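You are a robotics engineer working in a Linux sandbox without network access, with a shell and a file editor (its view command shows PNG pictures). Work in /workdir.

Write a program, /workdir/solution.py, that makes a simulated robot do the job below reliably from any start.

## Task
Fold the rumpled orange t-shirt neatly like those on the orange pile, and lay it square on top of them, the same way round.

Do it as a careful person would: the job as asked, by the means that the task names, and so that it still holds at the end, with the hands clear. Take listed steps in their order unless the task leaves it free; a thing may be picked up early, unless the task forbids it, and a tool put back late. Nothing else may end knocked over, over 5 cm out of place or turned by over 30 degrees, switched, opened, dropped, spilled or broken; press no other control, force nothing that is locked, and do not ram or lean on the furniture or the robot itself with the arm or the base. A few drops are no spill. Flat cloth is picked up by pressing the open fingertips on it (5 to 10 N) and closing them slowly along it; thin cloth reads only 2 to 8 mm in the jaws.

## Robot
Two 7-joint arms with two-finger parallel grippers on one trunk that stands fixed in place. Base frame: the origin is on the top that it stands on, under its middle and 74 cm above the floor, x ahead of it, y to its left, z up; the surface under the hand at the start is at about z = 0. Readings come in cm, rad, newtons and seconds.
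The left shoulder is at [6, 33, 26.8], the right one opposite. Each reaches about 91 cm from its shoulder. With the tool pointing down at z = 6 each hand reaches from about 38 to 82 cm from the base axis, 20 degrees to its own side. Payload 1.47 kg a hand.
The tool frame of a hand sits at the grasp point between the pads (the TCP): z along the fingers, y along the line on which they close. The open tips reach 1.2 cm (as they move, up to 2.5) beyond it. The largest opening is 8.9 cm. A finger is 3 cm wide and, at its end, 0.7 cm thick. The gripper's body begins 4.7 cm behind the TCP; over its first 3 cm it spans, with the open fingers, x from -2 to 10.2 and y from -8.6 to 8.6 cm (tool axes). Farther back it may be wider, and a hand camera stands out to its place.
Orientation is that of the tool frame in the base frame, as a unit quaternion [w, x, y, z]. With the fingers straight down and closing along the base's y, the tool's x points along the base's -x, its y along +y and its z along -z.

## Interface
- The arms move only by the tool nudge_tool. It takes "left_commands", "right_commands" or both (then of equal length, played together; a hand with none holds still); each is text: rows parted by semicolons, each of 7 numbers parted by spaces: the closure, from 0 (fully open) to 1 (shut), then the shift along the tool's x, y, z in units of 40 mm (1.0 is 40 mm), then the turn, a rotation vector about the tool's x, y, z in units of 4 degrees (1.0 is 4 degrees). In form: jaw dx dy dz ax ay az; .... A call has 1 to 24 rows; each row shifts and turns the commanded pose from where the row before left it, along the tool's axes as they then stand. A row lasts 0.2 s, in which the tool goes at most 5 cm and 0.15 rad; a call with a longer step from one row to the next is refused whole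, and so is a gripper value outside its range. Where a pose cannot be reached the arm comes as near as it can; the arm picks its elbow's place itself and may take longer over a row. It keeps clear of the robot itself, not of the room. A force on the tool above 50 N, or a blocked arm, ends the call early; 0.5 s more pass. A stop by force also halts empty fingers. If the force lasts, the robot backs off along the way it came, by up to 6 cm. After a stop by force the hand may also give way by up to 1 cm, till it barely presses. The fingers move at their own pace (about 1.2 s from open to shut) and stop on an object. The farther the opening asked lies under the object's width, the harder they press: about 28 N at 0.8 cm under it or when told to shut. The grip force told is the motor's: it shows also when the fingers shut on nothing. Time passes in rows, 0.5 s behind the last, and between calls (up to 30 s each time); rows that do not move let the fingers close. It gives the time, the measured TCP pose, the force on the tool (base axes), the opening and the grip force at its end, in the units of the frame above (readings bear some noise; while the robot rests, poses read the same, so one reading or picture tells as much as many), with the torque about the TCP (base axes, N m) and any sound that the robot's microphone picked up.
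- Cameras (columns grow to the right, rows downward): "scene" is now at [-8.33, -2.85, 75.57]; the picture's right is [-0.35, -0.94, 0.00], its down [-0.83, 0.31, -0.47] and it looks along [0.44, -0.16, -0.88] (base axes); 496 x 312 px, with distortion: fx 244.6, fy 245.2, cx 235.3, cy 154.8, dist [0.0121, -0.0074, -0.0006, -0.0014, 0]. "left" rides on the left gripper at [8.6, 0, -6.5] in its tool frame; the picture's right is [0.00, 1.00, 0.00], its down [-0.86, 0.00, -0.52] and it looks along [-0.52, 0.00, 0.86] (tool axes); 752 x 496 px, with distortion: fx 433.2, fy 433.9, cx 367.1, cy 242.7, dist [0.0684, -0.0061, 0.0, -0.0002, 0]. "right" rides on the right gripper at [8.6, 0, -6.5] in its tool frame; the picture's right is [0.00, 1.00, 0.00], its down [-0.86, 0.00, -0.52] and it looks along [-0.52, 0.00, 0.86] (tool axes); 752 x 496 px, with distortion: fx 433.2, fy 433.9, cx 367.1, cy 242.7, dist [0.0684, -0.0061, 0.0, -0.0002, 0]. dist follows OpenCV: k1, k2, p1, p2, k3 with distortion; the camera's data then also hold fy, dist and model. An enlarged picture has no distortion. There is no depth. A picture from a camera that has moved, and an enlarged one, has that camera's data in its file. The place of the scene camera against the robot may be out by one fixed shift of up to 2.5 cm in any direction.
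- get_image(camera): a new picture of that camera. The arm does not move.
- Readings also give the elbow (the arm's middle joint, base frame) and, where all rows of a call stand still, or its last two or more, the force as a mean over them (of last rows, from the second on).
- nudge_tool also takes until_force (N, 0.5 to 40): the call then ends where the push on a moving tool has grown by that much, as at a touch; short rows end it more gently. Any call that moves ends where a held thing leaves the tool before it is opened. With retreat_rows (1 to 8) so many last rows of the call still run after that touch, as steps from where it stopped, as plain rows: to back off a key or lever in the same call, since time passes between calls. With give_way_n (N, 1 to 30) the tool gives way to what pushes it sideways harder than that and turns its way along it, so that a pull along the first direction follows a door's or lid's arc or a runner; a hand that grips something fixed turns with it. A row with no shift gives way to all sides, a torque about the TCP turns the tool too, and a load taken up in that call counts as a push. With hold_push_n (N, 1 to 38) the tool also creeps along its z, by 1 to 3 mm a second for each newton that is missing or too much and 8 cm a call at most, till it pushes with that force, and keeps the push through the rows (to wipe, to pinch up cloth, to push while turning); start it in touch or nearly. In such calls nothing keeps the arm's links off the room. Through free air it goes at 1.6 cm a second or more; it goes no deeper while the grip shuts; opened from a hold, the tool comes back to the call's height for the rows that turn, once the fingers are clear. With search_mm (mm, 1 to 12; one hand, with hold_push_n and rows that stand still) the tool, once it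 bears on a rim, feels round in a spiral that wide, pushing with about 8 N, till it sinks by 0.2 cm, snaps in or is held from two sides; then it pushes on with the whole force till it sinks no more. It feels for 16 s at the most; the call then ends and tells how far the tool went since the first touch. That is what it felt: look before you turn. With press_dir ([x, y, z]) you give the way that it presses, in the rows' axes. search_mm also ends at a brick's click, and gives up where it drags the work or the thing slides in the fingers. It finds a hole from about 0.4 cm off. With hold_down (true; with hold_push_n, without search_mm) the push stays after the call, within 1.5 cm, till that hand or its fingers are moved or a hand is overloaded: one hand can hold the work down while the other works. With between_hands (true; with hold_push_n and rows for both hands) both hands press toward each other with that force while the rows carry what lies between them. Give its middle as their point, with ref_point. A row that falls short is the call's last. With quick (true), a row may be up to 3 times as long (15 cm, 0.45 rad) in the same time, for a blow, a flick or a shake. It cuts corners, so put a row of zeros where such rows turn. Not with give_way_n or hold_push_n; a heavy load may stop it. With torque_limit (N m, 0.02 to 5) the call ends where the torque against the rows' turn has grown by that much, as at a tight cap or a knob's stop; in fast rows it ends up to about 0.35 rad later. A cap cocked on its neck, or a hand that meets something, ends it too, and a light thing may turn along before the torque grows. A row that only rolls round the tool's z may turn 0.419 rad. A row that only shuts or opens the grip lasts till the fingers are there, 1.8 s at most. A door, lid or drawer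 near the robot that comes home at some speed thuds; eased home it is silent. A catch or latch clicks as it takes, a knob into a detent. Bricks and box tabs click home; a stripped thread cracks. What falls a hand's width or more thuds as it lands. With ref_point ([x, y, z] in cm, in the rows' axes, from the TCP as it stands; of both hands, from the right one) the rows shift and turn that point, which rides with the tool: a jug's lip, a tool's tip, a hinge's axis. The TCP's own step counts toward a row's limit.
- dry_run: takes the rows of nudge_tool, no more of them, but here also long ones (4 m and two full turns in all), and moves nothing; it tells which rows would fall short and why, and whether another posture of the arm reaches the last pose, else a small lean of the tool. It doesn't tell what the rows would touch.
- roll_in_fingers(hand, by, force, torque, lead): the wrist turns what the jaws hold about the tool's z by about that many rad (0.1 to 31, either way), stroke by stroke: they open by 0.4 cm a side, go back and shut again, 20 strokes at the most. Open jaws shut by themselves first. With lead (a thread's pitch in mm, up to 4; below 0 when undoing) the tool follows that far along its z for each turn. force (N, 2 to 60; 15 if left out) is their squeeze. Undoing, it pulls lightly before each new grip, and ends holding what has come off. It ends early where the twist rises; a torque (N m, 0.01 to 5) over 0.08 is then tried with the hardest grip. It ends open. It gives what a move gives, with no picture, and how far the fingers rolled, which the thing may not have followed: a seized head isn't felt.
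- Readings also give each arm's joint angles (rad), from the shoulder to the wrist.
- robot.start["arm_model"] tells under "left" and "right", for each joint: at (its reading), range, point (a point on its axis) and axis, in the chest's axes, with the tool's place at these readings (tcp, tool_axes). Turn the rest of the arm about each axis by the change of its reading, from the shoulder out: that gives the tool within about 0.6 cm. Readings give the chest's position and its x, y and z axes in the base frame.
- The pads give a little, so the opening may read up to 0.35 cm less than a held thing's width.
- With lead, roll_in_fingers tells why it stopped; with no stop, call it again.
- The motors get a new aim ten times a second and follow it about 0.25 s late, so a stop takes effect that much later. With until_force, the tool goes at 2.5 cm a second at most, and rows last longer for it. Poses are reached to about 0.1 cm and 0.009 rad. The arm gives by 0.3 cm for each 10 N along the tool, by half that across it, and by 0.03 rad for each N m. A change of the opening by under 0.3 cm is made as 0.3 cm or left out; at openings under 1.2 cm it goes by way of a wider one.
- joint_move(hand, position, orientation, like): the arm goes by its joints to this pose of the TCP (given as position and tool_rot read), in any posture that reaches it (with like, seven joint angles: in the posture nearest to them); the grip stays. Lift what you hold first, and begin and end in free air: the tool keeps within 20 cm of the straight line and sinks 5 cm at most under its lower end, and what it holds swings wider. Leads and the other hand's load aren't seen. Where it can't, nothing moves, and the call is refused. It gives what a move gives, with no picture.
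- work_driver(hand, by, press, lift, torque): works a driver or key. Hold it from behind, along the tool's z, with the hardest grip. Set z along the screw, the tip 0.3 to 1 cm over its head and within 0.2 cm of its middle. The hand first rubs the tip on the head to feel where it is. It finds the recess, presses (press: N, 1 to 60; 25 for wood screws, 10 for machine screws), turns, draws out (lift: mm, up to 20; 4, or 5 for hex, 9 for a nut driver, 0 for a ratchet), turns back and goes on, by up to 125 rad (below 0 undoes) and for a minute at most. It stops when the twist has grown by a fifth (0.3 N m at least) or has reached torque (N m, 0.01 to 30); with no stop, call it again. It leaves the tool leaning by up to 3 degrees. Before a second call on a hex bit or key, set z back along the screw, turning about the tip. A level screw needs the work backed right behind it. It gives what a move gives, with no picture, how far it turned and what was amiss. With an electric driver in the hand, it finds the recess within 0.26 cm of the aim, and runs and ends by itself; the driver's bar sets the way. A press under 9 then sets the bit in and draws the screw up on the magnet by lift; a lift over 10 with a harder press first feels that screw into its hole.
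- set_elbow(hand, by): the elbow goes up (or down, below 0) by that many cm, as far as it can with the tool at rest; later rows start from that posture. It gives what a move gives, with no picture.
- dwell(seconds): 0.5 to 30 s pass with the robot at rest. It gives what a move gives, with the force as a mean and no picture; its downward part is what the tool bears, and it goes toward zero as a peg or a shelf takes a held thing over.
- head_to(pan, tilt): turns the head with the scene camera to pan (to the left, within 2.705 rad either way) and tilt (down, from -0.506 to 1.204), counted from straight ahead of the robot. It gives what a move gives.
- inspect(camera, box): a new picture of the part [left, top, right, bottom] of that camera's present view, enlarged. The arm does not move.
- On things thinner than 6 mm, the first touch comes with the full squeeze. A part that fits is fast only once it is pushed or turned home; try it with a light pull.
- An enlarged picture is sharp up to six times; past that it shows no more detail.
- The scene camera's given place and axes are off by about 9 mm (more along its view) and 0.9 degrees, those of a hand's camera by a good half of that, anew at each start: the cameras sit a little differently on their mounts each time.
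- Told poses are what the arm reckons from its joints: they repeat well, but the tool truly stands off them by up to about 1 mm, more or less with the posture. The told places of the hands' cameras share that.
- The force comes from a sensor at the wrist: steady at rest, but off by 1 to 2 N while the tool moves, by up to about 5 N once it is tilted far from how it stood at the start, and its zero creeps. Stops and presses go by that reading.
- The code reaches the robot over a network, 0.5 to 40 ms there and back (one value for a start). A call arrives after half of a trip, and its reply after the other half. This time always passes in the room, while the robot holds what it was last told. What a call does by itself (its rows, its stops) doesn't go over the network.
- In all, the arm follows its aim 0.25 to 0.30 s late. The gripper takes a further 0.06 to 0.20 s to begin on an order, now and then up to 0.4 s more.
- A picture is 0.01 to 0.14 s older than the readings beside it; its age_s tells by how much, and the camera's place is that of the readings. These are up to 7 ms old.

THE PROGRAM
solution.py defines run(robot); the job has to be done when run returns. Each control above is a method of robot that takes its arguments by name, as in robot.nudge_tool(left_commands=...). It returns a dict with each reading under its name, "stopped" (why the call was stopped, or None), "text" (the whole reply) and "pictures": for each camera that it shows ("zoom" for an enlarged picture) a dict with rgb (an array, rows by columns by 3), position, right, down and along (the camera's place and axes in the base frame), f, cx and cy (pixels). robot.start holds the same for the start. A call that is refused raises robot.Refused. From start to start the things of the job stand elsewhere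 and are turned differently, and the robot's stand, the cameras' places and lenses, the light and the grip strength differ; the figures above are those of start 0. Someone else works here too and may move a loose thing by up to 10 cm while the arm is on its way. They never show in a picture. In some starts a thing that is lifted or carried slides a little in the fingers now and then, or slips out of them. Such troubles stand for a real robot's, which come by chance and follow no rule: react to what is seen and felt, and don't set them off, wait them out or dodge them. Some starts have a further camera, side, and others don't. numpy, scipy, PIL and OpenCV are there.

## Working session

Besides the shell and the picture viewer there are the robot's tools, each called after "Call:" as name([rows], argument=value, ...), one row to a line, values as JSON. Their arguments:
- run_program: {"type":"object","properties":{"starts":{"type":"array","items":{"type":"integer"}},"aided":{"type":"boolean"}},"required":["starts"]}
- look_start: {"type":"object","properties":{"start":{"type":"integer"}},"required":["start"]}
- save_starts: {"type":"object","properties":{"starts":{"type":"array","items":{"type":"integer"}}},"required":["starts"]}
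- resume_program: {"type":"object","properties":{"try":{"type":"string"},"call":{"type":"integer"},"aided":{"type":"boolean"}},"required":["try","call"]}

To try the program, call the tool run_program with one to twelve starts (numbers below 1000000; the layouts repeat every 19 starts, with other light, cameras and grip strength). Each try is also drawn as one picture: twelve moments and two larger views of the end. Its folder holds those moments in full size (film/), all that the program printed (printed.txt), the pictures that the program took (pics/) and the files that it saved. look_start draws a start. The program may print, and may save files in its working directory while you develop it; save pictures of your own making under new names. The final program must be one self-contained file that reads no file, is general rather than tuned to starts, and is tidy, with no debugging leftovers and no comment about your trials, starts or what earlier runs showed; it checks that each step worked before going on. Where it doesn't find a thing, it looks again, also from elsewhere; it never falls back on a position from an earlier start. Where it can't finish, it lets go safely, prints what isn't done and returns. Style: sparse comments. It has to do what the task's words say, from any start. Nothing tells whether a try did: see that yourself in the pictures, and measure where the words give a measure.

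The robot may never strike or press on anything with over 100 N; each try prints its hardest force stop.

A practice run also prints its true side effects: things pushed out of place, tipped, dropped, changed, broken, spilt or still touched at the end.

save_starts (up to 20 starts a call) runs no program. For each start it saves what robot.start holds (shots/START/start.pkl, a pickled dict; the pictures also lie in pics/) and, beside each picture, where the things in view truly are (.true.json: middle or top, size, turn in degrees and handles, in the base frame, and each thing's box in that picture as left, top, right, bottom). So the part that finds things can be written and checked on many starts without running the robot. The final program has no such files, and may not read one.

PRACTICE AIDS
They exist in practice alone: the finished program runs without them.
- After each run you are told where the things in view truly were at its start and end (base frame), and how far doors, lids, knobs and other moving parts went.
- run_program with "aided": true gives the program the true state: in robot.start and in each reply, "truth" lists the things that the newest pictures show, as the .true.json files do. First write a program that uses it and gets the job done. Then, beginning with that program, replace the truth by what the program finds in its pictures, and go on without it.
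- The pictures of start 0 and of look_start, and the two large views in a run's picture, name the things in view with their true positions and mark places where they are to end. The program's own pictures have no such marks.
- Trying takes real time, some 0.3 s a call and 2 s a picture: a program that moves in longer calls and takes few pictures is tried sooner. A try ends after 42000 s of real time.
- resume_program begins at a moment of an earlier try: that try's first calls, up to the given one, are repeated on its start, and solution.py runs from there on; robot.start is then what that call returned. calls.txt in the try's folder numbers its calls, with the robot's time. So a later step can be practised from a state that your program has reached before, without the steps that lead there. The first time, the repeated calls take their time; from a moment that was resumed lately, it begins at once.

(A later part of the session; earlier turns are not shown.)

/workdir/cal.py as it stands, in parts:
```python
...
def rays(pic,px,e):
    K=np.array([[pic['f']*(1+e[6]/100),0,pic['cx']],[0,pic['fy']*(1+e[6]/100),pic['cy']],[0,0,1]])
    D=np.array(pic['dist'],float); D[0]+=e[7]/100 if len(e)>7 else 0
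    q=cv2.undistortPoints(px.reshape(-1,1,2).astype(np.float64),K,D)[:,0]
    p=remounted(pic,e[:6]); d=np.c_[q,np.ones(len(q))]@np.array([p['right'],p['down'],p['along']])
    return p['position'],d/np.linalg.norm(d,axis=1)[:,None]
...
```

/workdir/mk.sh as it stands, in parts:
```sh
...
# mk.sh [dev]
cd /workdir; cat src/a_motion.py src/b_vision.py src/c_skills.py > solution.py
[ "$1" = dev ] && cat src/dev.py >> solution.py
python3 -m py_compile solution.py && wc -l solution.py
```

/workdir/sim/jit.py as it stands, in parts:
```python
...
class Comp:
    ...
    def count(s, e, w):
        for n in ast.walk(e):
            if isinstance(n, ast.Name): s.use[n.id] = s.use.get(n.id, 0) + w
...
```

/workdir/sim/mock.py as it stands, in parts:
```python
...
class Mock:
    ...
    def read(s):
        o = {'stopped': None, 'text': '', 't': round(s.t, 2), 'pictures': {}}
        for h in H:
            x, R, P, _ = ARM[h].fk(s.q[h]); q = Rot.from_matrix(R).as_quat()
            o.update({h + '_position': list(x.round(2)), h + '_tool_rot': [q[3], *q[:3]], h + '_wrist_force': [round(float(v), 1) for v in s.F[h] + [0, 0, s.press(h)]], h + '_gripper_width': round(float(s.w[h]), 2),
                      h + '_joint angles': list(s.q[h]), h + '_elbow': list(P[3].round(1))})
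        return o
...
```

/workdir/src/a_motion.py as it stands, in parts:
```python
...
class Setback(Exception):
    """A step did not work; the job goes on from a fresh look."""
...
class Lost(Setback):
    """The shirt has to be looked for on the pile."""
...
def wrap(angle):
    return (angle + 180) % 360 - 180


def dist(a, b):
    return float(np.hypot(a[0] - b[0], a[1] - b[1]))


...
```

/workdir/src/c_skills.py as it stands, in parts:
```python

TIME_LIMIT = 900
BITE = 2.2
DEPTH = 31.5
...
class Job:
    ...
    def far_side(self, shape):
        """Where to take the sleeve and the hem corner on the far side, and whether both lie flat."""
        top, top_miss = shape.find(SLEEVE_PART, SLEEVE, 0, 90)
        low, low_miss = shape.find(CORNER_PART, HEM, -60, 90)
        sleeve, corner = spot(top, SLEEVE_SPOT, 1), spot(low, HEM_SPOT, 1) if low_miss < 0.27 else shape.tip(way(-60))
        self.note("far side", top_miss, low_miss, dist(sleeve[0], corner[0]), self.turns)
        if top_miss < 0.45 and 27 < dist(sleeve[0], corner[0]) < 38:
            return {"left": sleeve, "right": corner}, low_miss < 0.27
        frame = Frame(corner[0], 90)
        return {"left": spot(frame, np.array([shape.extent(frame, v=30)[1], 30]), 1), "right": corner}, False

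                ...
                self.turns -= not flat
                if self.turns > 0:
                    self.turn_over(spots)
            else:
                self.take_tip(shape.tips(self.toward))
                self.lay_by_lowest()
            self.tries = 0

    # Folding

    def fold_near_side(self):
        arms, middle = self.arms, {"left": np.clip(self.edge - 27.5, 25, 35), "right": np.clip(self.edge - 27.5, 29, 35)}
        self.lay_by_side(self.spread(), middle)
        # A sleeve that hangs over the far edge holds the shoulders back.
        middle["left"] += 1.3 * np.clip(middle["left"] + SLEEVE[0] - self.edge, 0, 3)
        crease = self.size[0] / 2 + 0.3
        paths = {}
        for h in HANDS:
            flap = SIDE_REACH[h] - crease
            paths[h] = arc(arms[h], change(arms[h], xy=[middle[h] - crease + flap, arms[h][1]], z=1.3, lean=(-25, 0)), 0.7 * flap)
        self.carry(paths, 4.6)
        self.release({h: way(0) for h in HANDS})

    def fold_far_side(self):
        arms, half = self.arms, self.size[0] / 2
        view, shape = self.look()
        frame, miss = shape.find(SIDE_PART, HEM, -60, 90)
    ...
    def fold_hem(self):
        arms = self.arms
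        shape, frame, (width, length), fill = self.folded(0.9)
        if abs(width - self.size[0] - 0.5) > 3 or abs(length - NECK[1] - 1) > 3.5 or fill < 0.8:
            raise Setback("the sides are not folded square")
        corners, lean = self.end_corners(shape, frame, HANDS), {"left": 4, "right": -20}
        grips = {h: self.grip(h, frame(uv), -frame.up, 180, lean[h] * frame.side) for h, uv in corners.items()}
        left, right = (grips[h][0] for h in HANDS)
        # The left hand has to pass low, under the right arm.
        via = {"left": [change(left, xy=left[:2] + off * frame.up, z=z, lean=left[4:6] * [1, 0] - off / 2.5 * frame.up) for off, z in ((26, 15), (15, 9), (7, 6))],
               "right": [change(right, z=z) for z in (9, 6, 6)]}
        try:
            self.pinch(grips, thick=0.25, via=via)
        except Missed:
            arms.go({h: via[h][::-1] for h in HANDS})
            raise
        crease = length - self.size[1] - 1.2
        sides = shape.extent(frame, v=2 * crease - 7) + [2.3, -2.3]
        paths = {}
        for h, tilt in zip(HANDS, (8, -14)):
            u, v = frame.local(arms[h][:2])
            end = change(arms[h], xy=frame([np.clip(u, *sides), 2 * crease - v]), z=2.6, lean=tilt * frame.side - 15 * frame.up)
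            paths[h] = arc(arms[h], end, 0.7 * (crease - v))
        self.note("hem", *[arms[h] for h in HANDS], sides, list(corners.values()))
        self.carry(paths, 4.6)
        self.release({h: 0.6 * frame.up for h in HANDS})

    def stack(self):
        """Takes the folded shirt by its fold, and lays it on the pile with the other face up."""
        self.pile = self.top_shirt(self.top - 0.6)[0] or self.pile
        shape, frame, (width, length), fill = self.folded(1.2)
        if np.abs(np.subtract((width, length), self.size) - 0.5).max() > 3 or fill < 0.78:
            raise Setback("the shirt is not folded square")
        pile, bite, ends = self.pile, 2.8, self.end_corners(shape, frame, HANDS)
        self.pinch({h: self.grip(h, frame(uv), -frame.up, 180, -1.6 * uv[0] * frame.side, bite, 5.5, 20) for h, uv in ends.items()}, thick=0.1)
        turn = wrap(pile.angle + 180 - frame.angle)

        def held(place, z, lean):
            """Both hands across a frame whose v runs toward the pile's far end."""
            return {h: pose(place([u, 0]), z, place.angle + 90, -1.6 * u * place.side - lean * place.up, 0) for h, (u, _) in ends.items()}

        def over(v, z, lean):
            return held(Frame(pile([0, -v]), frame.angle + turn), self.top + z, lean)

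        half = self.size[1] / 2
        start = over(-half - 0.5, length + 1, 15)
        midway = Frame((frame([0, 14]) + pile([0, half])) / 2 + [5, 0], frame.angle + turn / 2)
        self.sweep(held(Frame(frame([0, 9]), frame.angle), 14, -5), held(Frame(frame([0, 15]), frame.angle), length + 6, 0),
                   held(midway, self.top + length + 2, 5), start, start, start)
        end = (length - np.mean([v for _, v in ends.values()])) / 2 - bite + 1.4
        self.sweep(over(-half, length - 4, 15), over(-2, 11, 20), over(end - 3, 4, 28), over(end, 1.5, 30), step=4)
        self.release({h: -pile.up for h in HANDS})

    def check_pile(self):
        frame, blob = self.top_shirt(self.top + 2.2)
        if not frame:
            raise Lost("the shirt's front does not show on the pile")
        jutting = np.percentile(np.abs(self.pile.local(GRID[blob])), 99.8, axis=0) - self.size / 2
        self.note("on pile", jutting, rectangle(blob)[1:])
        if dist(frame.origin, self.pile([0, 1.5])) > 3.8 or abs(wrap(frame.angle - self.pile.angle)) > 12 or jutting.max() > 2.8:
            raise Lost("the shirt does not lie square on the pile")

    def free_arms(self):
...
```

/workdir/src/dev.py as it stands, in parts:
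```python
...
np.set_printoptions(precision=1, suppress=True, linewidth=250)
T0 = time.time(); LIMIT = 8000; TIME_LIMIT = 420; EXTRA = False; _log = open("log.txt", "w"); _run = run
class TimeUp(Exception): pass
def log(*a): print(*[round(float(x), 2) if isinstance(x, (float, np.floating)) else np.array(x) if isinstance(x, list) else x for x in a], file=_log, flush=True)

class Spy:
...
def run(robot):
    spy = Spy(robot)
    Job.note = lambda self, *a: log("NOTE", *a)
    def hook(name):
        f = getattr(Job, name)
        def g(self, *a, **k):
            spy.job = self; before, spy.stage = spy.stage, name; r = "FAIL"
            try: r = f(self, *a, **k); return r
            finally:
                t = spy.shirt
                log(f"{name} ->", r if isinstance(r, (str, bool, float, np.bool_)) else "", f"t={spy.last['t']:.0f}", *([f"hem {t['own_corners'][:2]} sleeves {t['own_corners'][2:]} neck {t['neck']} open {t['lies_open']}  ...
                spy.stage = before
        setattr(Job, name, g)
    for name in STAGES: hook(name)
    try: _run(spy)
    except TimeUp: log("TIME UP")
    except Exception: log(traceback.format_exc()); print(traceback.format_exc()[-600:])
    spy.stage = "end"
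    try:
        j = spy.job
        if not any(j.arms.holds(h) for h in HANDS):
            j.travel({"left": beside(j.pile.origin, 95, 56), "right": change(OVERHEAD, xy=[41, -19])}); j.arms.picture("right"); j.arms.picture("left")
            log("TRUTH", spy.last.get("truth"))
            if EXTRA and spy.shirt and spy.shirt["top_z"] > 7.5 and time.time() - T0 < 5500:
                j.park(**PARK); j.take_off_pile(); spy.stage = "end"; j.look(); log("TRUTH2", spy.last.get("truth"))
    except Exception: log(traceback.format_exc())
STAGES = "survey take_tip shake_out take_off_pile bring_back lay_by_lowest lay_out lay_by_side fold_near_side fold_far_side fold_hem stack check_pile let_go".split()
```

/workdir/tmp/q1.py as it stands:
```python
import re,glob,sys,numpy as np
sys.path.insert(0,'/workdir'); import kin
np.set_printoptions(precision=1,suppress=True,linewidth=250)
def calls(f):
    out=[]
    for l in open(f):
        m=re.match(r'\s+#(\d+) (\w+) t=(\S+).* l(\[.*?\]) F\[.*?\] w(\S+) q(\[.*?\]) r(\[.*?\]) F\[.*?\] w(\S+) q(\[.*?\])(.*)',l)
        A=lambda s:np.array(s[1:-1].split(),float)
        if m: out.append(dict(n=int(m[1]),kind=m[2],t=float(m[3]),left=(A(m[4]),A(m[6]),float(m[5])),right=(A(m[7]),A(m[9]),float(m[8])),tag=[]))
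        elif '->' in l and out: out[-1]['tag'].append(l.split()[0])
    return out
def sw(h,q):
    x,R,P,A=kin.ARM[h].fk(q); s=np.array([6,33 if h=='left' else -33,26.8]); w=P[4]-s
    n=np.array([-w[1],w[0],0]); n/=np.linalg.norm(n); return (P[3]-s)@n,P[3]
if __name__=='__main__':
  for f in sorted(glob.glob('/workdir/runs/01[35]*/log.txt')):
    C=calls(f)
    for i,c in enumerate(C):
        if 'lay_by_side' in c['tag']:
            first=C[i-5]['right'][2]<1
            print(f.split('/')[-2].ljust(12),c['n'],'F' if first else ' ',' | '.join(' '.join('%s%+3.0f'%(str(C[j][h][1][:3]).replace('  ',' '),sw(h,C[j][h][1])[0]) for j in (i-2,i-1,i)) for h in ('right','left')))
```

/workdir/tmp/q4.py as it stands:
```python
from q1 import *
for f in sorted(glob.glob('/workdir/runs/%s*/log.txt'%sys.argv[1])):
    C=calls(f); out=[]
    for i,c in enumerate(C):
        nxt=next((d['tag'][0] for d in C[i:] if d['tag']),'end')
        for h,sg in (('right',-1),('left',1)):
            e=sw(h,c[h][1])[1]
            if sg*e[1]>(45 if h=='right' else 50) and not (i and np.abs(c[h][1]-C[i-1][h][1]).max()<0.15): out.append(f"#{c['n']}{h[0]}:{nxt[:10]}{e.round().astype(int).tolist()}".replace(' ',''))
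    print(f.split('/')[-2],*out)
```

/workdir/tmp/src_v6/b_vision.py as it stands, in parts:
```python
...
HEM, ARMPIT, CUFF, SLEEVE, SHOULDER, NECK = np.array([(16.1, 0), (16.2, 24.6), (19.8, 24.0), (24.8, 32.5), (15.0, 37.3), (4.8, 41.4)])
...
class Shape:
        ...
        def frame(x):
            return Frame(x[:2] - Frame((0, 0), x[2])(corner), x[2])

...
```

View /workdir/tmp/m.png

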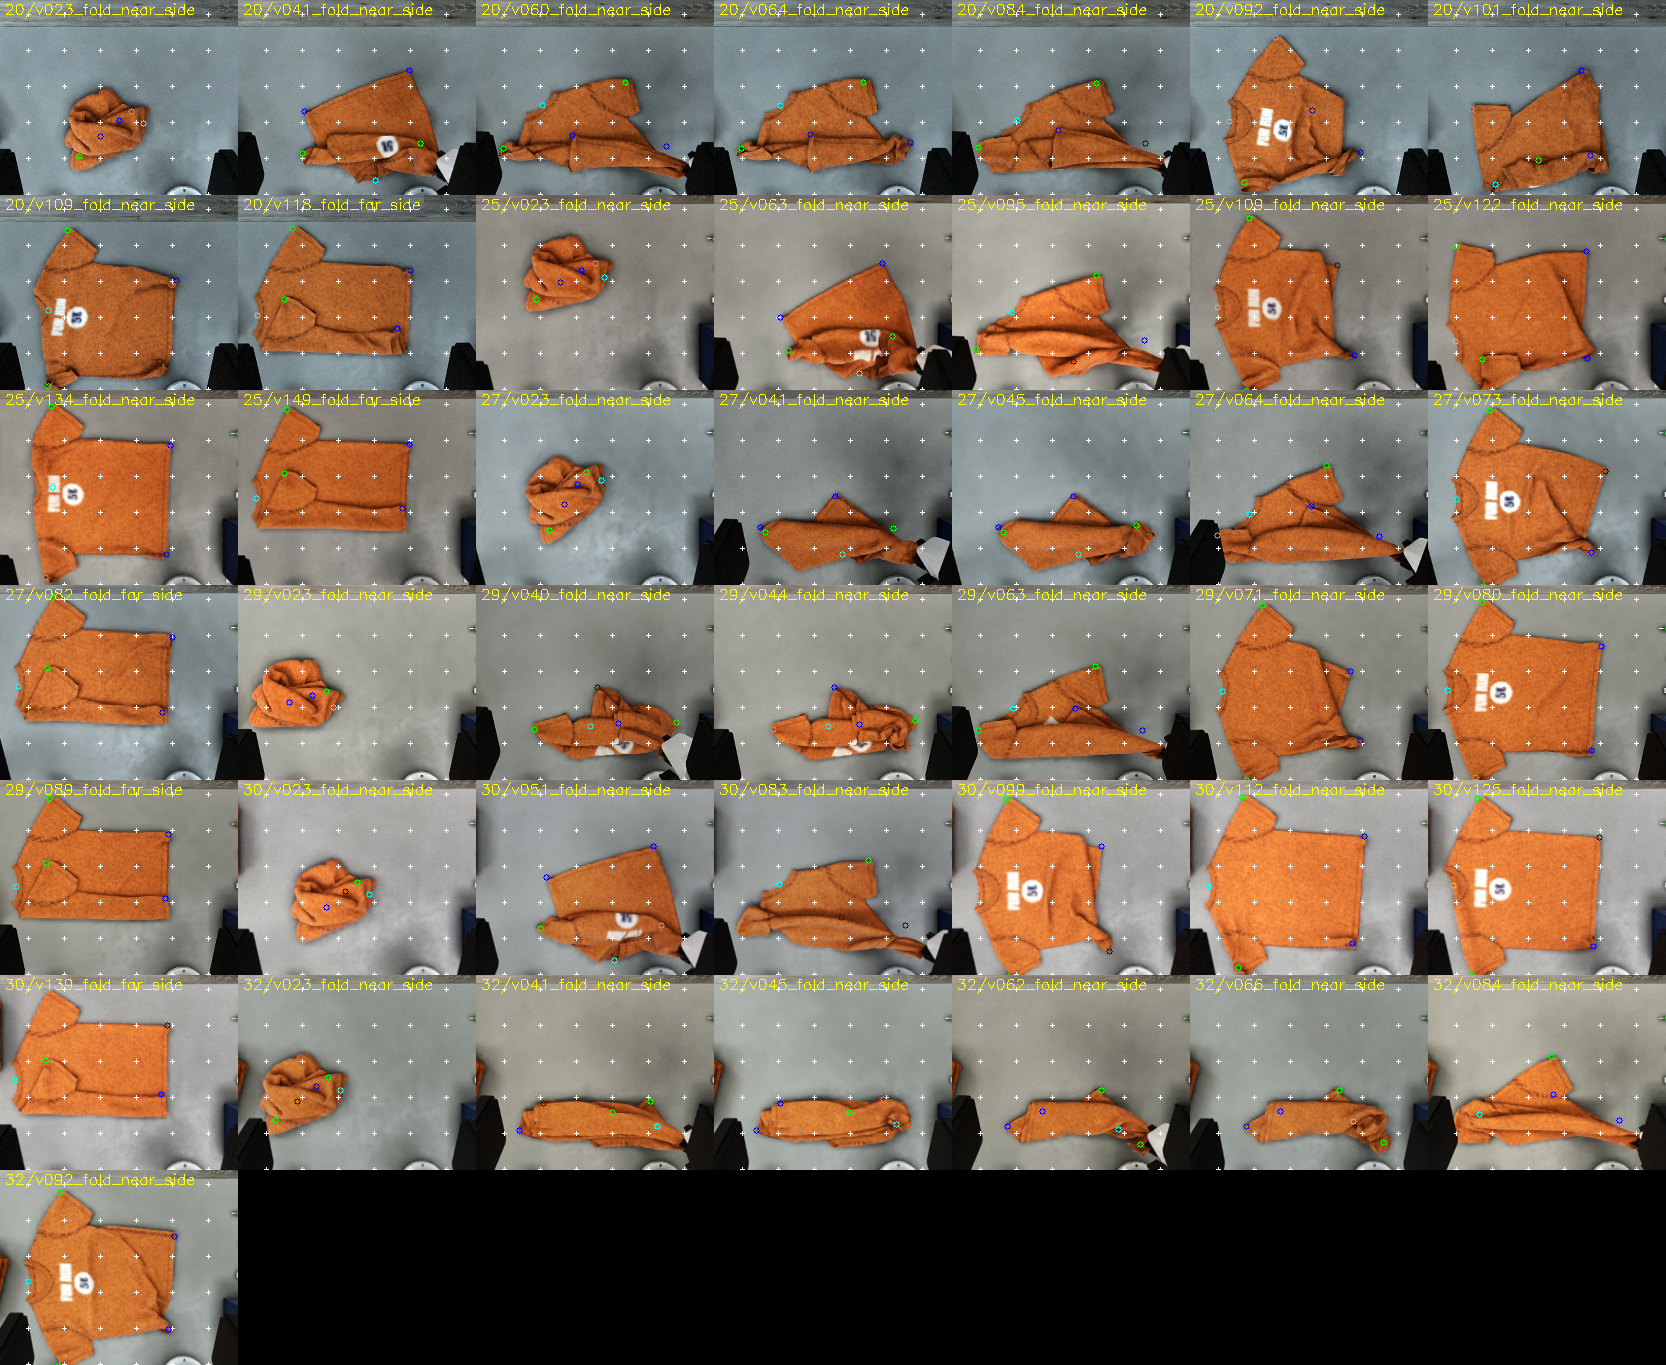

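```bash
cd /workdir; sed -n '/take_tip/,/SETBACK/p' runs/017_start25/log.txt | head -22 | sed -E 's/q\[[^]]*\]//g' | cut -c1-230; grep -h -E "NOTE (folded|on pile|near fold)" runs/01[357]_*/log.txt -H | sed -E 's/runs.//; s/.log.txt:NOTE//; s/np.float64//; s/array//' | cut -c1-110 | grep -v "near fold"
```

```text
take_tip ->  t=32 hem [[39.8, -5.6, 0.1], [43.0, -11.4, 0.1]] sleeves [[45.1, -15.1, 0.5], [35.3, 1.3, 0.0]] neck [41.2, -17.8, 0.2] open 0.24 top 7.1
   #30 nudge11 t=35.0 r=269 l[37.5 34.  44.4] F[ 0.2  0.  -0.1] w8.88  r[49.1  5.6 55.7] F[ 0.  -0.1 -0.9] w0.36  
   #32 nudge15 t=39.5 r=389 l[46.9 -0.  40.3] F[0.3 0.4 0. ] w8.88  r[ 25.2 -39.   19.5] F[0.3 0.3 0. ] w0.32  
   #35 nudge8 t=42.6 r=472 l[39.8 -8.4  4.9] F[ 0.3 -0.1  0.2] w4.4  r[ 25.2 -39.   19.5] F[0.3 0.3 0. ] w0.32  
   #37 nudge4 t=44.1 r=511 l[39.8 -8.7  3. ] F[-1.3 -0.4  8. ] w4.48  r[ 25.2 -39.   19.5] F[ 0.2  0.2 -0.3] w0.32  
   #39 nudge5 t=45.7 r=562 l[ 39.2 -10.2   3. ] F[ 0.5  3.3 15. ] w0.0  r[ 25.2 -39.   19.5] F[ 0.4  0.3 -0.1] w0.32  
   #41 nudge5 t=49.4 r=664 l[ 38.8 -10.2  10.1] F[ 0.  -0.3  0. ] w3.6  r[ 25.2 -39.   19.5] F[0.  0.2 0.1] w0.32  
lay_by_lowest -> FAIL t=49 hem [[42.0, -25.3, 3.6], [45.9, -13.8, 0.8]] sleeves [[42.6, -11.7, 0.1], [25.5, -37.1, 17.5]] neck [26.4, -26.9, 0.1] open 0.32 top 18.3
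fold_near_side -> FAIL t=49 hem [[42.0, -25.3, 3.6], [45.9, -13.8, 0.8]] sleeves [[42.6, -11.7, 0.1], [25.5, -37.1, 17.5]] neck [26.4, -26.9, 0.1] open 0.32 top 18.3
NOTE SETBACK a pinch took no cloth
013_start0 folded [ 34.5 -17.5] 91.49 [19.8 43.5] 0.93
013_start0 folded [35.1 -8. ] 90.0 [21.4 24.8] 0.87
013_start0 on pile [2.  1.6] (([22. , 25.8]), (0.8692631640268682))
013_start14 folded [ 31.1 -14.2] 97.17 [20.8 43.6] 0.92
013_start14 folded [29.5 -4.9] 97.13 [20.9 24.8] 0.91
013_start14 on pile [2.7 1.7] (([22.9, 25.4]), (0.8401522501682552))
013_start2 folded [ 34.5 -14.9] 89.55 [18.  43.5] 0.94
013_start2 folded [35.2 -5.4] 90.0 [19.2 24.4] 0.9
013_start2 on pile [1.2 1.9] (([20.9, 25.4]), (0.8827659739347083))
015_start18 folded [ 33.2 -11. ] 96.64 [19.2 43.4] 0.93
015_start18 folded [32.  -0.7] 95.71 [19.4 22.7] 0.89
015_start3 folded [ 34.8 -17.1] 89.29 [20.6 43.7] 0.93
015_start3 folded [34.9 -6.7] 87.9 [20.6 23. ] 0.89
015_start3 on pile [1.8 0.8] (([21.6, 24. ]), (0.8858897411135211))
015_start36 folded [ 34.6 -18.6] 88.74 [18.7 43.9] 0.93
015_start36 folded [34.9 -7.9] 87.4 [19.  22.3] 0.9
015_start5 folded [34.9 -7.6] 88.11 [18.7 43.6] 0.95
015_start5 folded [35.3  3.3] 87.51 [19.  21.5] 0.92
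015_start5 on pile [1.7 0.8] (([20.4, 22.6]), (0.8906493504803332))
017_start20 folded [35.1 -8.4] 88.79 [19.2 43.8] 0.93
017_start20 folded [35.  2.] 92.29 [20.5 23.5] 0.87
017_start20 on pile [1.5 1.3] (([22. , 24.2]), (0.8666529939552882))
017_start25 folded [34.6 -7.8] 88.85 [18.5 43.4] 0.94
017_start25 folded [35.   2.3] 88.55 [18.8 23.1] 0.91
017_start25 on pile [0.4 1. ] (([19.2, 24.1]), (0.9041861779186142))
017_start27 folded [35.5 -7.7] 88.18 [19.  43.4] 0.93
017_start27 folded [35.6  2.5] 86.76 [19.3 22.8] 0.9
017_start27 on pile [1.  1.2] (([19.8, 24. ]), (0.891181890120447))
017_start29 folded [34.5 -7.2] 90.0 [18.6 43.2] 0.93
017_start29 folded [34.5  3. ] 88.99 [18.8 22.6] 0.91
017_start29 on pile [1.3 1.3] (([19.9, 23.2]), (0.886777803344885))
017_start30 folded [34.2 -7. ] 87.85 [18.8 43.1] 0.93
017_start30 folded [34.5  3.1] 88.18 [18.9 23. ] 0.91
017_start30 on pile [1.4 0.8] (([20.2, 23.9]), (0.8938514656732994))
017_start32 folded [34.6 -8.3] 90.0 [18.8 43.4] 0.94
017_start32 folded [34.4  1.9] 89.2 [19.1 22.5] 0.89
017_start32 on pile [1.3 0.3] (([21. , 23.6]), (0.874928898553149))
```

```bash
cd /workdir; for f in runs/01[357]_*/log.txt; do grep -E "NOTE (far side|print [0-9]|near fold|SETBACK)" $f | awk -v n=$(basename $(dirname $f)) '/far side/{a=$4" "$5" "$6} /near fold/{print n, a, "=>", $0}' | sed 's/NOTE near fold//' | cut -c1-130; done
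```

```text
013_start0 0.32 0.13 33.59 =>  [ 29.2 -38.4] 88.11 0.11 [-9.4 -9.7] [42.3 42.9] 0.0
013_start14 0.17 0.16 32.55 =>  [ 29.1 -35.4] 93.64 0.11 [ -9.2 -10.7] [42.5 42.7] 0.0
013_start2 0.15 0.16 32.36 =>  [ 34.1 -36. ] 90.68 0.1 [-9.1 -8.4] [42.7 43. ] 0.0
015_start18 0.23 0.17 32.11 =>  [ 26.5 -33.1] 95.01 0.1 [-7.7 -7.9] [42.7 42. ] 0.0
015_start19 0.18 0.14 32.44 =>  [ 29.5 -37.6] 91.3 0.1 [-9.8 -8.8] [42.4 42.5] 0.0
015_start3 0.2 0.08 32.26 =>  [ 30.6 -38.3] 87.31 0.13 [-10.1 -10.8] [42.6 43.2] 0.0
015_start33 0.25 0.14 33.36 =>  [ 27.8 -35. ] 87.82 0.09 [ -9.6 -12.3] [42.3 42.6] 0.0
015_start36 0.11 0.13 32.28 =>  [ 34.4 -39.9] 89.69 0.12 [-9.2 -9. ] [42.5 43.1] 0.0
015_start5 0.23 0.11 31.98 =>  [ 34.  -28.9] 86.94 0.09 [-9.4 -9.8] [42.7 43. ] 0.0
017_start20 0.11 0.27 31.3 =>  [ 28.  -29.3] 86.65 0.15 [-8.6 -9.3] [40.9 43. ] 0.0
017_start25 0.22 0.16 31.8 =>  [ 33.1 -28.8] 87.33 0.1 [-8.6 -9.1] [42.3 42.7] 0.0
017_start27 0.23 0.1 33.19 =>  [ 34.3 -28.8] 86.66 0.12 [-9.4 -9.9] [42.2 42.8] 0.0
017_start29 0.17 0.18 32.1 =>  [ 33.4 -28.6] 88.78 0.11 [-8.4 -8.6] [43. 43.] 0.0
017_start30 0.16 0.15 32.6 =>  [ 34.1 -28.4] 88.41 0.09 [-9.9 -9.6] [42.5 43. ] 0.0
017_start32 0.28 0.11 31.05 =>  [ 35.  -30.1] 90.24 0.06 [-9.8 -9.7] [43.2 43.1] 0.0
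```

```bash
cd /workdir; python3 - <<'EOF'
def sub(f,a,b):
    s=open(f).read(); assert s.count(a)==1,(f,a,s.count(a)); open(f,'w').write(s.replace(a,b))
A,C='src/a_motion.py','src/c_skills.py'
sub(C,'"right": corner}, low_miss < 0.27','"right": corner}, low_miss < 0.22')
sub(C,'TIME_LIMIT = 900\n','TIME_LIMIT = 1100\n')
sub(C,'''    # Folding

''','''    # Folding

    def time_to_redo(self):
        return self.arms.state["t"] < TIME_LIMIT - 350

    def check_size(self, size, wanted, fill):
        slack, least = (1.8, 0.85) if self.time_to_redo() else (3, 0.78)
        if np.abs(np.subtract(size, wanted) - 0.1).max() > slack or fill < least:
            raise Setback("the shirt is not folded square")

''')
sub(C,'''        if abs(width - self.size[0] - 0.5) > 3 or abs(length - NECK[1] - 1) > 3.5 or fill < 0.8:
            raise Setback("the sides are not folded square")
''','''        self.check_size((width, length), (self.size[0], NECK[1] + 1.5), fill)
''')
sub(C,'''        if np.abs(np.subtract((width, length), self.size) - 0.5).max() > 3 or fill < 0.78:
            raise Setback("the shirt is not folded square")
''','''        self.check_size((width, length), self.size, fill)
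''')
sub(C,'''        if dist(frame.origin, self.pile([0, 1.5])) > 3.8 or abs(wrap(frame.angle - self.pile.angle)) > 12 or jutting.max() > 2.8:
            raise Lost("the shirt does not lie square on the pile")
''','''        if dist(frame.origin, self.pile([0, 1])) > 2.6 or abs(wrap(frame.angle - self.pile.angle)) > 10 or jutting.max() > 2.4:
            raise (Lost if self.time_to_redo() else GiveUp)("its edges are off those of the pile")
''')
sub('src/dev.py','LIMIT = 8000; TIME_LIMIT = 420; EXTRA = False','LIMIT = 11000; EXTRA = False; FORCE = 235')
sub('src/dev.py','''    for name in STAGES: hook(name)
''','''    stack = Job.stack
    def forced(self):
        if spy.last["t"] < FORCE: raise Setback("forced redo")
        stack(self)
    Job.stack = forced
    for name in STAGES: hook(name)
''')
EOF
./mk.sh dev; rm -rf tmp/src_v7; cp -r src tmp/src_v7; (T=250 sim/flat.sh 2 34 -39 14 0 | cut -c1-150 | tail -14)
```

```text
1116 solution.py
  t=17 far side 0.29 0.09 31.03 7
  t=17 print 45.44
t=23 pinch (24,31 w0.34) (15,2 w0.34) x0
t=30 lay_by_side (24,31 w0.34) (15,2 w0.34) x26
t=34 fold_near_side - - x22
  t=36 near fold [ 32.6 -36.9] 86.45 0.1 [-8.9 -8.9] [39.9 40.2] 0.0
t=42 pinch (-23,32 w0.34) (-15,2 w0.34) x96
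t=46 fold_far_side - - x101
  t=48 folded [ 35.2 -17.3] 86.7 [19.9 40.1] 0.92
t=48 fold_hem FAIL - - x99
  t=48 SETBACK the shirt is not folded square
  t=49 far side 0.76 0.2 35.86 5
  t=49 print 0.0
t=55 pinch (-11,32 w0.58) (-10,1 w0.53) x85
```

Call:
run_program(starts=[52,31,37,34,26,28], aided=true)

```text
start 52: the program ran to its end; ended at 832 s after 418 calls; force stops 0; side effects: none; picture: runs/019_start52/film.png
truly, at the start (base frame, cm): orange t-shirt middle [18.7, -12.9, 2.6], its own corners (two of the hem, then the upper outer ends) [[17.0, -12.3, 0.1], [20.5, -18.0, 0.1], [22.7, -21.5, 0.5], [12.0, -5.7, 0.1]], the middle of its top edge [19.0, -24.4, 0.1], 24% lying open; green plug middle [37.1, -63.7, 0.5], turned 0.0 degrees; blue plug middle [28.6, -65.9, 0.5], turned 0.0 degrees; folded orange t-shirt middle [28.4, 18.4, 5.2], turned 89.0 degrees; folded orange t-shirt middle [27.9, 19.0, 3.1], turned 90.0 degrees; folded orange t-shirt middle [27.5, 18.6, 1.0], turned 88.0 degrees
truly, at the end (base frame, cm): orange t-shirt middle [29.0, 19.5, 7.4], its own corners (two of the hem, then the upper outer ends) [[23.1, 13.2, 7.2], [24.5, 25.2, 6.4], [22.0, 20.0, 6.8], [20.5, 11.0, 6.6]], the middle of its top edge [16.7, 22.3, 4.9], 33% lying open; folded orange t-shirt middle [28.4, 18.9, 5.2], turned 87.0 degrees; folded orange t-shirt middle [27.9, 19.0, 3.1], turned 90.0 degrees

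start 31: the program ran to its end; ended at 452 s after 234 calls; force stops 0; side effects: none; picture: runs/019_start31/film.png
truly, at the start (base frame, cm): orange t-shirt middle [22.1, -15.4, 2.6], its own corners (two of the hem, then the upper outer ends) [[20.2, -15.5, 0.1], [25.7, -19.4, 0.1], [29.1, -21.8, 0.5], [13.0, -11.4, 0.1]], the middle of its top edge [26.8, -25.9, 0.1], 24% lying open; folded orange t-shirt middle [31.1, 19.7, 5.2], turned 90.0 degrees; folded orange t-shirt middle [30.4, 20.3, 3.1], turned 91.0 degrees; folded orange t-shirt middle [30.1, 19.9, 1.0], turned 89.0 degrees; green plug middle [42.1, -58.7, 0.5], turned 0.0 degrees; blue plug middle [33.6, -60.9, 0.5], turned 0.0 degrees
truly, at the end (base frame, cm): orange t-shirt middle [33.6, 20.5, 7.4], its own corners (two of the hem, then the upper outer ends) [[24.6, 14.4, 7.1], [28.3, 26.3, 7.2], [27.4, 18.4, 7.6], [29.2, 20.3, 6.7]], the middle of its top edge [20.8, 21.2, 6.4], 33% lying open; folded orange t-shirt middle [31.9, 20.5, 5.2], turned 86.0 degrees; folded orange t-shirt middle [31.4, 20.8, 3.1], turned 89.0 degrees

start 37: the program ran to its end; ended at 611 s after 309 calls; force stops 0; side effects: none; picture: runs/019_start37/film.png
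truly, at the start (base frame, cm): orange t-shirt middle [23.5, -7.0, 2.6], its own corners (two of the hem, then the upper outer ends) [[21.8, -6.2, 0.1], [25.0, -12.1, 0.1], [27.0, -15.8, 0.5], [17.2, 0.7, 0.1]], the middle of its top edge [23.1, -18.5, 0.1], 24% lying open; green plug middle [42.1, -58.7, 0.5], turned 0.0 degrees; blue plug middle [33.6, -60.9, 0.5], turned 0.0 degrees; folded orange t-shirt middle [31.3, 24.2, 5.2], turned 122.0 degrees; folded orange t-shirt middle [30.7, 25.0, 3.1], turned 124.0 degrees; folded orange t-shirt middle [30.6, 24.3, 1.0], turned 121.0 degrees
truly, at the end (base frame, cm): orange t-shirt middle [32.8, 25.1, 7.5], its own corners (two of the hem, then the upper outer ends) [[32.0, 14.9, 6.8], [22.0, 25.9, 6.5], [26.0, 21.2, 7.7], [28.2, 20.8, 7.7]], the middle of its top edge [23.0, 18.2, 6.4], 32% lying open; folded orange t-shirt middle [31.6, 24.5, 5.2], turned 123.0 degrees; folded orange t-shirt middle [31.0, 25.2, 3.1], turned 124.0 degrees

start 34: the program ran to its end; ended at 296 s after 163 calls; force stops 0; side effects: none; picture: runs/019_start34/film.png
truly, at the start (base frame, cm): orange t-shirt middle [34.6, 3.3, 2.6], its own corners (two of the hem, then the upper outer ends) [[32.7, 3.7, 0.1], [36.9, -1.5, 0.1], [39.5, -4.8, 0.5], [27.0, 9.7, 0.1]], the middle of its top edge [36.2, -8.1, 0.1], 24% lying open; green plug middle [52.1, -48.7, 0.5], turned 0.0 degrees; blue plug middle [43.6, -50.9, 0.5], turned 0.0 degrees; folded orange t-shirt middle [35.8, 34.4, 5.2], turned 94.0 degrees; folded orange t-shirt middle [35.2, 34.7, 3.1], turned 95.0 degrees; folded orange t-shirt middle [34.6, 34.2, 1.0], turned 92.0 degrees
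truly, at the end (base frame, cm): orange t-shirt middle [37.2, 34.1, 7.4], its own corners (two of the hem, then the upper outer ends) [[29.2, 28.9, 6.9], [29.8, 40.0, 7.8], [32.4, 29.3, 7.9], [32.4, 37.0, 6.7]], the middle of its top edge [25.2, 33.0, 6.4], 31% lying open; folded orange t-shirt middle [36.2, 34.4, 5.2], turned 95.0 degrees; folded orange t-shirt middle [35.6, 34.6, 3.1], turned 96.0 degrees

start 26: the program ran to its end; ended at 398 s after 283 calls; force stops 0; side effects: none; picture: runs/019_start26/film.png
truly, at the start (base frame, cm): orange t-shirt middle [44.5, -19.7, 2.6], its own corners (two of the hem, then the upper outer ends) [[43.1, -18.4, 0.1], [43.9, -25.1, 0.1], [44.5, -29.3, 0.5], [41.4, -10.4, 0.1]], the middle of its top edge [39.9, -30.3, 0.1], 24% lying open; blue plug middle [43.6, -65.9, 0.5], turned 0.0 degrees; grey plug middle [35.0, -64.9, 0.6], turned 0.0 degrees; green plug middle [52.1, -63.7, 0.5], turned 0.0 degrees; folded orange t-shirt middle [35.1, 19.3, 5.2], turned 77.0 degrees; folded orange t-shirt middle [35.0, 20.6, 3.1], turned 78.0 degrees; folded orange t-shirt middle [34.3, 20.0, 1.0], turned 76.0 degrees
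truly, at the end (base frame, cm): orange t-shirt middle [37.1, 19.0, 7.5], its own corners (two of the hem, then the upper outer ends) [[28.5, 14.5, 7.4], [31.7, 24.8, 7.0], [30.6, 14.7, 8.4], [33.4, 23.1, 8.2]], the middle of its top edge [25.6, 23.7, 6.4], 30% lying open; folded orange t-shirt middle [35.4, 19.2, 5.2], turned 77.0 degrees; folded orange t-shirt middle [35.3, 20.6, 3.1], turned 78.0 degrees

start 28: the program ran to its end; ended at 376 s after 276 calls; force stops 0; side effects: none; picture: runs/019_start28/film.png
truly, at the start (base frame, cm): orange t-shirt middle [29.0, -10.4, 2.6], its own corners (two of the hem, then the upper outer ends) [[27.1, -10.4, 0.1], [32.5, -14.5, 0.1], [35.8, -17.0, 0.5], [20.1, -6.1, 0.1]], the middle of its top edge [33.4, -21.1, 0.1], 24% lying open; folded orange t-shirt middle [32.5, 28.2, 5.2], turned 105.0 degrees; folded orange t-shirt middle [31.9, 28.6, 3.1], turned 106.0 degrees; folded orange t-shirt middle [31.5, 27.7, 1.0], turned 104.0 degrees; green plug middle [47.1, -53.7, 0.5], turned 0.0 degrees; grey plug middle [30.0, -54.9, 0.6], turned 0.0 degrees; blue plug middle [38.6, -55.9, 0.5], turned 0.0 degrees
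truly, at the end (base frame, cm): orange t-shirt middle [34.8, 28.9, 7.4], its own corners (two of the hem, then the upper outer ends) [[28.7, 20.2, 7.0], [25.8, 34.4, 6.6], [28.1, 25.4, 7.0], [32.1, 29.0, 6.7]], the middle of its top edge [24.1, 22.7, 6.4], 32% lying open; folded orange t-shirt middle [32.5, 28.2, 5.2], turned 105.0 degrees; folded orange t-shirt middle [31.9, 28.6, 3.1], turned 106.0 degrees
```

```bash
cd /workdir; cat > sm.sh <<'EOF'
#!/bin/bash
r=$1; shift
for s in "$@"; do echo "== $s"; grep -E "NOTE|->|blocked|stopped|REFUSED|Trace|TIME" runs/${r}_start$s/log.txt | grep -v "lay_by_lowest\|survey\|NOTE hem" | sed -E 's/ hem \[.*//; s/ r=.*q\[[^]]*\]//; s/np.float64\(([0-9.]{4})[0-9]*/\1/; s/array//' | cut -c1-150 | tr '\n' '|' | sed 's/NOTE //g; s/ -> *t=/@/g; s/  */ /g'; echo; done
EOF
chmod +x sm.sh; ./sm.sh 019 52 31 37 34 26 28; cd tmp; python3 q4.py 019
```

```text
== 52
take_tip@34|lay_out@56|held 0.66 0.72 [] 90 False|take_tip@74|lay_out@98|held 0.8 0.24 [] 0 False|lay_by_side@114|take_tip@129|lay_out@155|held 0.65 0.68 [] -45 False|take_tip@171|lay_out@194|held 0.65 0.93 [40.2 -3. ] 0 False|lay_out@214|held 0.15 0.53 [34.8 2.4] 0 True|shake_out@230|lay_out@252|held 0.9 0.26 [] 0 False|lay_by_side@269|far side 0.25 0.22 33.12 6|print 0.0|lay_by_side@292|far side 0.13 0.11 31.37 5|print 8.88|lay_by_side@311|fold_near_side@316|near fold [ 27. -35.2] 87.5 0.13 [ -8.9 -10.3] [41.8 42.7] 0.0|fold_far_side@329|folded [ 34.4 -14.2] 90.0 [22.8 43.2] 0.84|fold_hem -> FAIL t=336|SETBACK the shirt is not folded square|far side 0.6 0.11 33.97 3|print 0.0|lay_by_side@350|far side 0.16 0.12 31.84 2|print 3.72|lay_by_side@372|far side 0.24 0.21 32.02 2|print 0.0|lay_by_side@392|far side 0.23 0.13 32.06 2|print 11.6|lay_by_side@411|fold_near_side@416|near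 fold [ 27.8 -34.9] 87.58 0.09 [ -9.1 -10.6] [41.8 42.5] 0.0|fold_far_side@430|folded [ 34.7 -13.9] 88.74 [24.1 42.8] 0.83|fold_hem -> FAIL t=434|SETBACK the shirt is not folded square|take_tip@445|lay_out@466|held 0.74 0.83 [] -45 False|take_tip@490|lay_out@511|held 0.62 0.34 [] 0 False|take_tip@528|lay_out@551|held 0.7 0.94 [38. -4.8] 90 False|lay_out@569|held 0.2 0.55 [33. -2.2] 90 True|shake_out@586|lay_out@610|held 0.58 0.34 [] 90 False|take_tip@632|lay_out@655|held 0.16 0.6 [40.6 2.2] 0 False|shake_out@671|lay_out@693|held 0.69 0.27 [] 0 False|lay_by_side@710|far side 0.24 0.62 27.22 6|print 10.12|lay_by_side@731|far side 0.24 0.28 31.68 5|print 0.0|lay_by_side@752|far side 0.16 0.16 29.52 4|print 41.84|lay_by_side@772|fold_near_side@776|near fold [ 27.7 -34.3] 90.7 0.11 [-9.1 -9.2] [41.8 41.7] 0.0|fold_far_side@788|folded [ 33.5 -13.6] 89.27 [21.1 42.2] 0.9|fold_hem@807|print [0.5 0.1] -3.0 0.92|folded [33.6 -3.8] 88.39 [21.1 22.9] 0.89|stack@829|check_pile -> FAIL t=829|TIME UP|
== 31
take_tip@32|lay_out@55|held 0.68 0.9 [45.4 -3.6] 90 False|lay_out@74|held 0.2 0.61 [37. -6.4] 90 True|shake_out -> FAIL t=88|fold_near_side -> FAIL t=88|SETBACK a pinch took no cloth|take_tip@100|lay_out@122|held 0.8 0.54 [] 90 False|take_tip@140|lay_out@164|held 0.97 0.55 [] 0 False|take_tip@182|lay_out@204|held 0.74 0.24 [] 90 False|lay_by_side@220|far side 0.23 0.43 24.9 6|print 0.0|lay_by_side@239|far side 0.5 0.19 2.29 5|print 23.92|lay_by_side@258|far side 0.25 0.45 30.34 4|print 0.0|lay_by_side@278|far side 0.23 0.17 26.06 3|print 60.92|lay_by_side -> FAIL t=295|fold_near_side -> FAIL t=295|SETBACK the shirt slipped from a hand|lay_out@317|held 0.65 0.21 [] -45 False|lay_by_side@338|far side 0.26 0.27 33.03 6|print 0.0|lay_by_side@359|far side 0.23 0.21 30.52 5|print 63.56|lay_by_side@377|fold_near_side@381|near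 fold [ 27.1 -34. ] 89.16 0.11 [ -9. -11.] [42.4 42.9] 0.0|fold_far_side@394|folded [ 33.4 -12.8] 94.76 [20.3 43.9] 0.9|fold_hem@414|print [ 0.4 -0.1] -3.0 0.93|folded [32.9 -2.4] 91.66 [20.3 23.3] 0.88|stack@437|print [0.8 0.6] -4.5 0.91|on pile [1.9 2.3] (([20.9, 24.8]), 0.88))|check_pile@447|
== 37
take_tip@35|lay_out@58|held 0.19 0.62 [34.8 0.2] 90 False|shake_out@73|lay_out@95|held 0.95 0.25 [] 90 False|lay_by_side@114|far side 0.25 0.56 27.71 6|print 58.04|lay_by_side@133|far side 0.22 0.08 32.18 5|print 0.0|lay_by_side@152|far side 0.23 0.1 32.73 5|print 57.36|lay_by_side@173|fold_near_side@178|near fold [ 27.8 -32.8] 92.39 0.09 [ -9.1 -10. ] [42.3 42.7] 0.0|fold_far_side@194|folded [ 32.7 -11.5] 97.38 [20.1 43.9] 0.92|fold_hem@208|stack -> FAIL t=208|SETBACK forced redo|take_tip@221|lay_out@244|held 0.54 0.28 [31.8 -6.8] -45 False| #132 nudge12 t=255.3 stopped in row 11 (right hand): the held thing left the tool; the commanded pose is now the measured one|lay_out -> FAIL t=255|fold_near_side -> FAIL t=255|SETBACK the shirt slipped from a hand|bring_back@263|take_tip@275|lay_out@298|held 0.83 0.35 [33.4 -2.2] -45 False|lay_out@317|held 0.92 0.5 [] -45 True|take_tip@335|lay_out@360|held 1.09 0.61 [32.8 -2.4] 0 False|lay_out@380|held 0.67 1.06 [39.6 -6.6] 0 True|take_tip@398|lay_out@422|held 0.68 0.89 [40.4 2.6] 90 False|lay_out@442|held 0.21 0.52 [42. 1.4] 90 True|shake_out@459|lay_out@482|held 0.93 0.28 [] 90 False|lay_by_side@499|far side 0.26 0.19 33.59 6|print 0.0|lay_by_side@519|far side 0.23 0.11 32.46 6|print 63.64|lay_by_side@539|fold_near_side@543|near fold [ 26.3 -33.3] 92.13 0.1 [-8.4 -9.2] [42. 42.5] 0.0|fold_far_side@558|folded [ 33.2 -11.4] 94.86 [19.7 44.1] 0.91|fold_hem@579|print [ 0. -0.1] 0.0 0.93|folded [32.4 -1.1] 94.09 [19.8 23.2] 0.88|stack@601|print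 [0.1 1.2] 3.0 0.92|on pile [1.4 1.1] (([21.6, 23.8]), 0.88))|check_pile@606|
== 34
take_tip@32|lay_out@55|held 0.82 0.95 [34.2 -1.8] 90 False|lay_out@75|held 0.67 0.54 [] 90 True|take_tip@91|lay_out@113|held 0.68 0.98 [43.4 -2. ] 0 False|lay_out@133|held 0.14 0.53 [42. 3.8] 0 True|shake_out@149|lay_out@172|held 0.96 0.25 [] 0 False|lay_by_side@189|far side 0.2 0.1 33.47 6|print 0.0|lay_by_side@208|far side 0.22 0.15 32.29 6|print 61.88|lay_by_side@226|fold_near_side@232|near fold [ 33.5 -29.3] 86.24 0.11 [ -9.6 -10.2] [42.3 42.9] 0.0|fold_far_side@246|folded [34.6 -8.1] 87.8 [19. 43.8] 0.92|fold_hem@268|print [-0. -0.1] 0.0 0.92|folded [34.7 2.3] 87.68 [19.4 22.3] 0.9|stack@287|print [-0.3 1. ] 0.0 0.91|on pile [1.1 0.5] (([20.6, 23.7]), 0.89))|check_pile@291|
== 26
take_tip@31|lay_out@55|held 0.13 0.55 [] 90 False|shake_out@72|lay_out@98|held 0.94 0.21 [] 90 False|lay_by_side@117|far side 0.22 0.51 29.05 6|print 62.48|lay_by_side@136|far side 0.22 0.11 32.71 5|print 0.0|lay_by_side@156|far side 0.18 0.12 32.57 5|print 64.64|lay_by_side@176|fold_near_side@182|near fold [ 34.5 -36.3] 87.84 0.1 [-10.1 -10.5] [42.5 43.2] 0.0|fold_far_side@200|folded [ 34.5 -14.9] 88.32 [19.4 43.8] 0.94|fold_hem@216|stack -> FAIL t=216|SETBACK forced redo|take_tip@226|fold_near_side -> FAIL t=236|SETBACK the shirt did not unfold|take_tip@248|lay_out@274|held 0.8 0.2 [] -45 False|lay_by_side@293|far side 0.17 0.13 33.05 6|print 0.0|lay_by_side@312|far side 0.19 0.18 31.52 6|print 63.08|lay_by_side@330|fold_near_side@335|near fold [ 32. -36.] 88.86 0.11 [-8. -7.9] [42.3 42.7] 0.0|fold_far_side@349|folded [ 35.2 -14.8] 88.96 [18.4 43.4] 0.94|fold_hem@366|print [-0.1 0. ] 0.0 0.93|folded [35.6 -4.6] 88.53 [18.7 23.1] 0.91|stack@390|print [2.3 0.5] -4.5 0.92|on pile [0.9 1.2] (([19.5, 24. ]), 0.88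))|check_pile@393|
== 28
take_tip@32|lay_out@55|held 0.97 0.58 [] 90 False|take_tip@75|lay_out@99|held 0.96 0.24 [] 0 False|lay_by_side@116|far side 0.25 0.15 33.55 6|print 60.88|lay_by_side@135|fold_near_side@140|near fold [ 29.6 -29.2] 87.84 0.12 [ -9.7 -10.1] [42.1 42.8] 0.0|fold_far_side@154|folded [35. -8.3] 89.1 [19.4 43.2] 0.94|fold_hem@172|stack -> FAIL t=172|SETBACK forced redo|take_tip@183|fold_near_side -> FAIL t=193|SETBACK the shirt did not unfold|take_tip@205|lay_out@230|held 0.76 0.28 [] -45 False|lay_by_side@250|far side 0.27 0.36 25.87 6|print 63.6|lay_by_side@270|far side 0.93 0.25 7.76 5|print 0.0|lay_by_side@288|far side 0.25 0.13 30.99 4|print 63.6|lay_by_side@311|fold_near_side@315|near fold [ 28.9 -30.7] 85.15 0.15 [ -9.7 -10.5] [42.8 42.9] 0.0|fold_far_side@328|folded [ 35.6 -10. ] 87.69 [19.9 43.8] 0.93|fold_hem@343|print [ 0. -0.1] 0.0 0.95|folded [35.9 0.4] 86.42 [20.1 22.7] 0.91|stack@367|print [-1.4 0.2] 6.0 0.92|on pile [1.5 1.5] (([21.7, 23.7]), 0.88))|check_pile@371|
019_start26 #62l:lay_out[-1,52,49] #135l:fold_far_s[-1,52,49] #250l:fold_hem[3,55,46]
019_start28 #123l:fold_hem[3,55,46] #215l:lay_by_sid[3,55,46] #252l:stack[1,55,46]
019_start31 #155l:lay_by_sid[1,53,49] #224l:stack[22,58,25] #225l:stack[20,55,42] #227l:check_pile[7,56,46]
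019_start34 #155l:stack[19,50,48] #156l:stack[19,50,48]
019_start37 #83l:lay_by_sid[-1,52,49] #274l:fold_far_s[-3,51,49]
019_start52 #217l:fold_hem[3,55,46] #298l:lay_out[-3,51,49]
```

```bash
cd /workdir
python3 zf.py 019 31 37 34; cp tmp/m.png tmp/m1.png; python3 zf.py 019 26 28 52; cp tmp/m.png tmp/m2.png; ls runs/019_start52/*.pkl | tail -8
```

```text
runs/019_start52/v371_fold_near_side.pkl
runs/019_start52/v380_fold_near_side.pkl
runs/019_start52/v390_fold_far_side.pkl
runs/019_start52/v398_fold_hem.pkl
runs/019_start52/v406_stack.pkl
runs/019_start52/v408_stack.pkl
runs/019_start52/v417_end.pkl
runs/019_start52/v418_end.pkl
```

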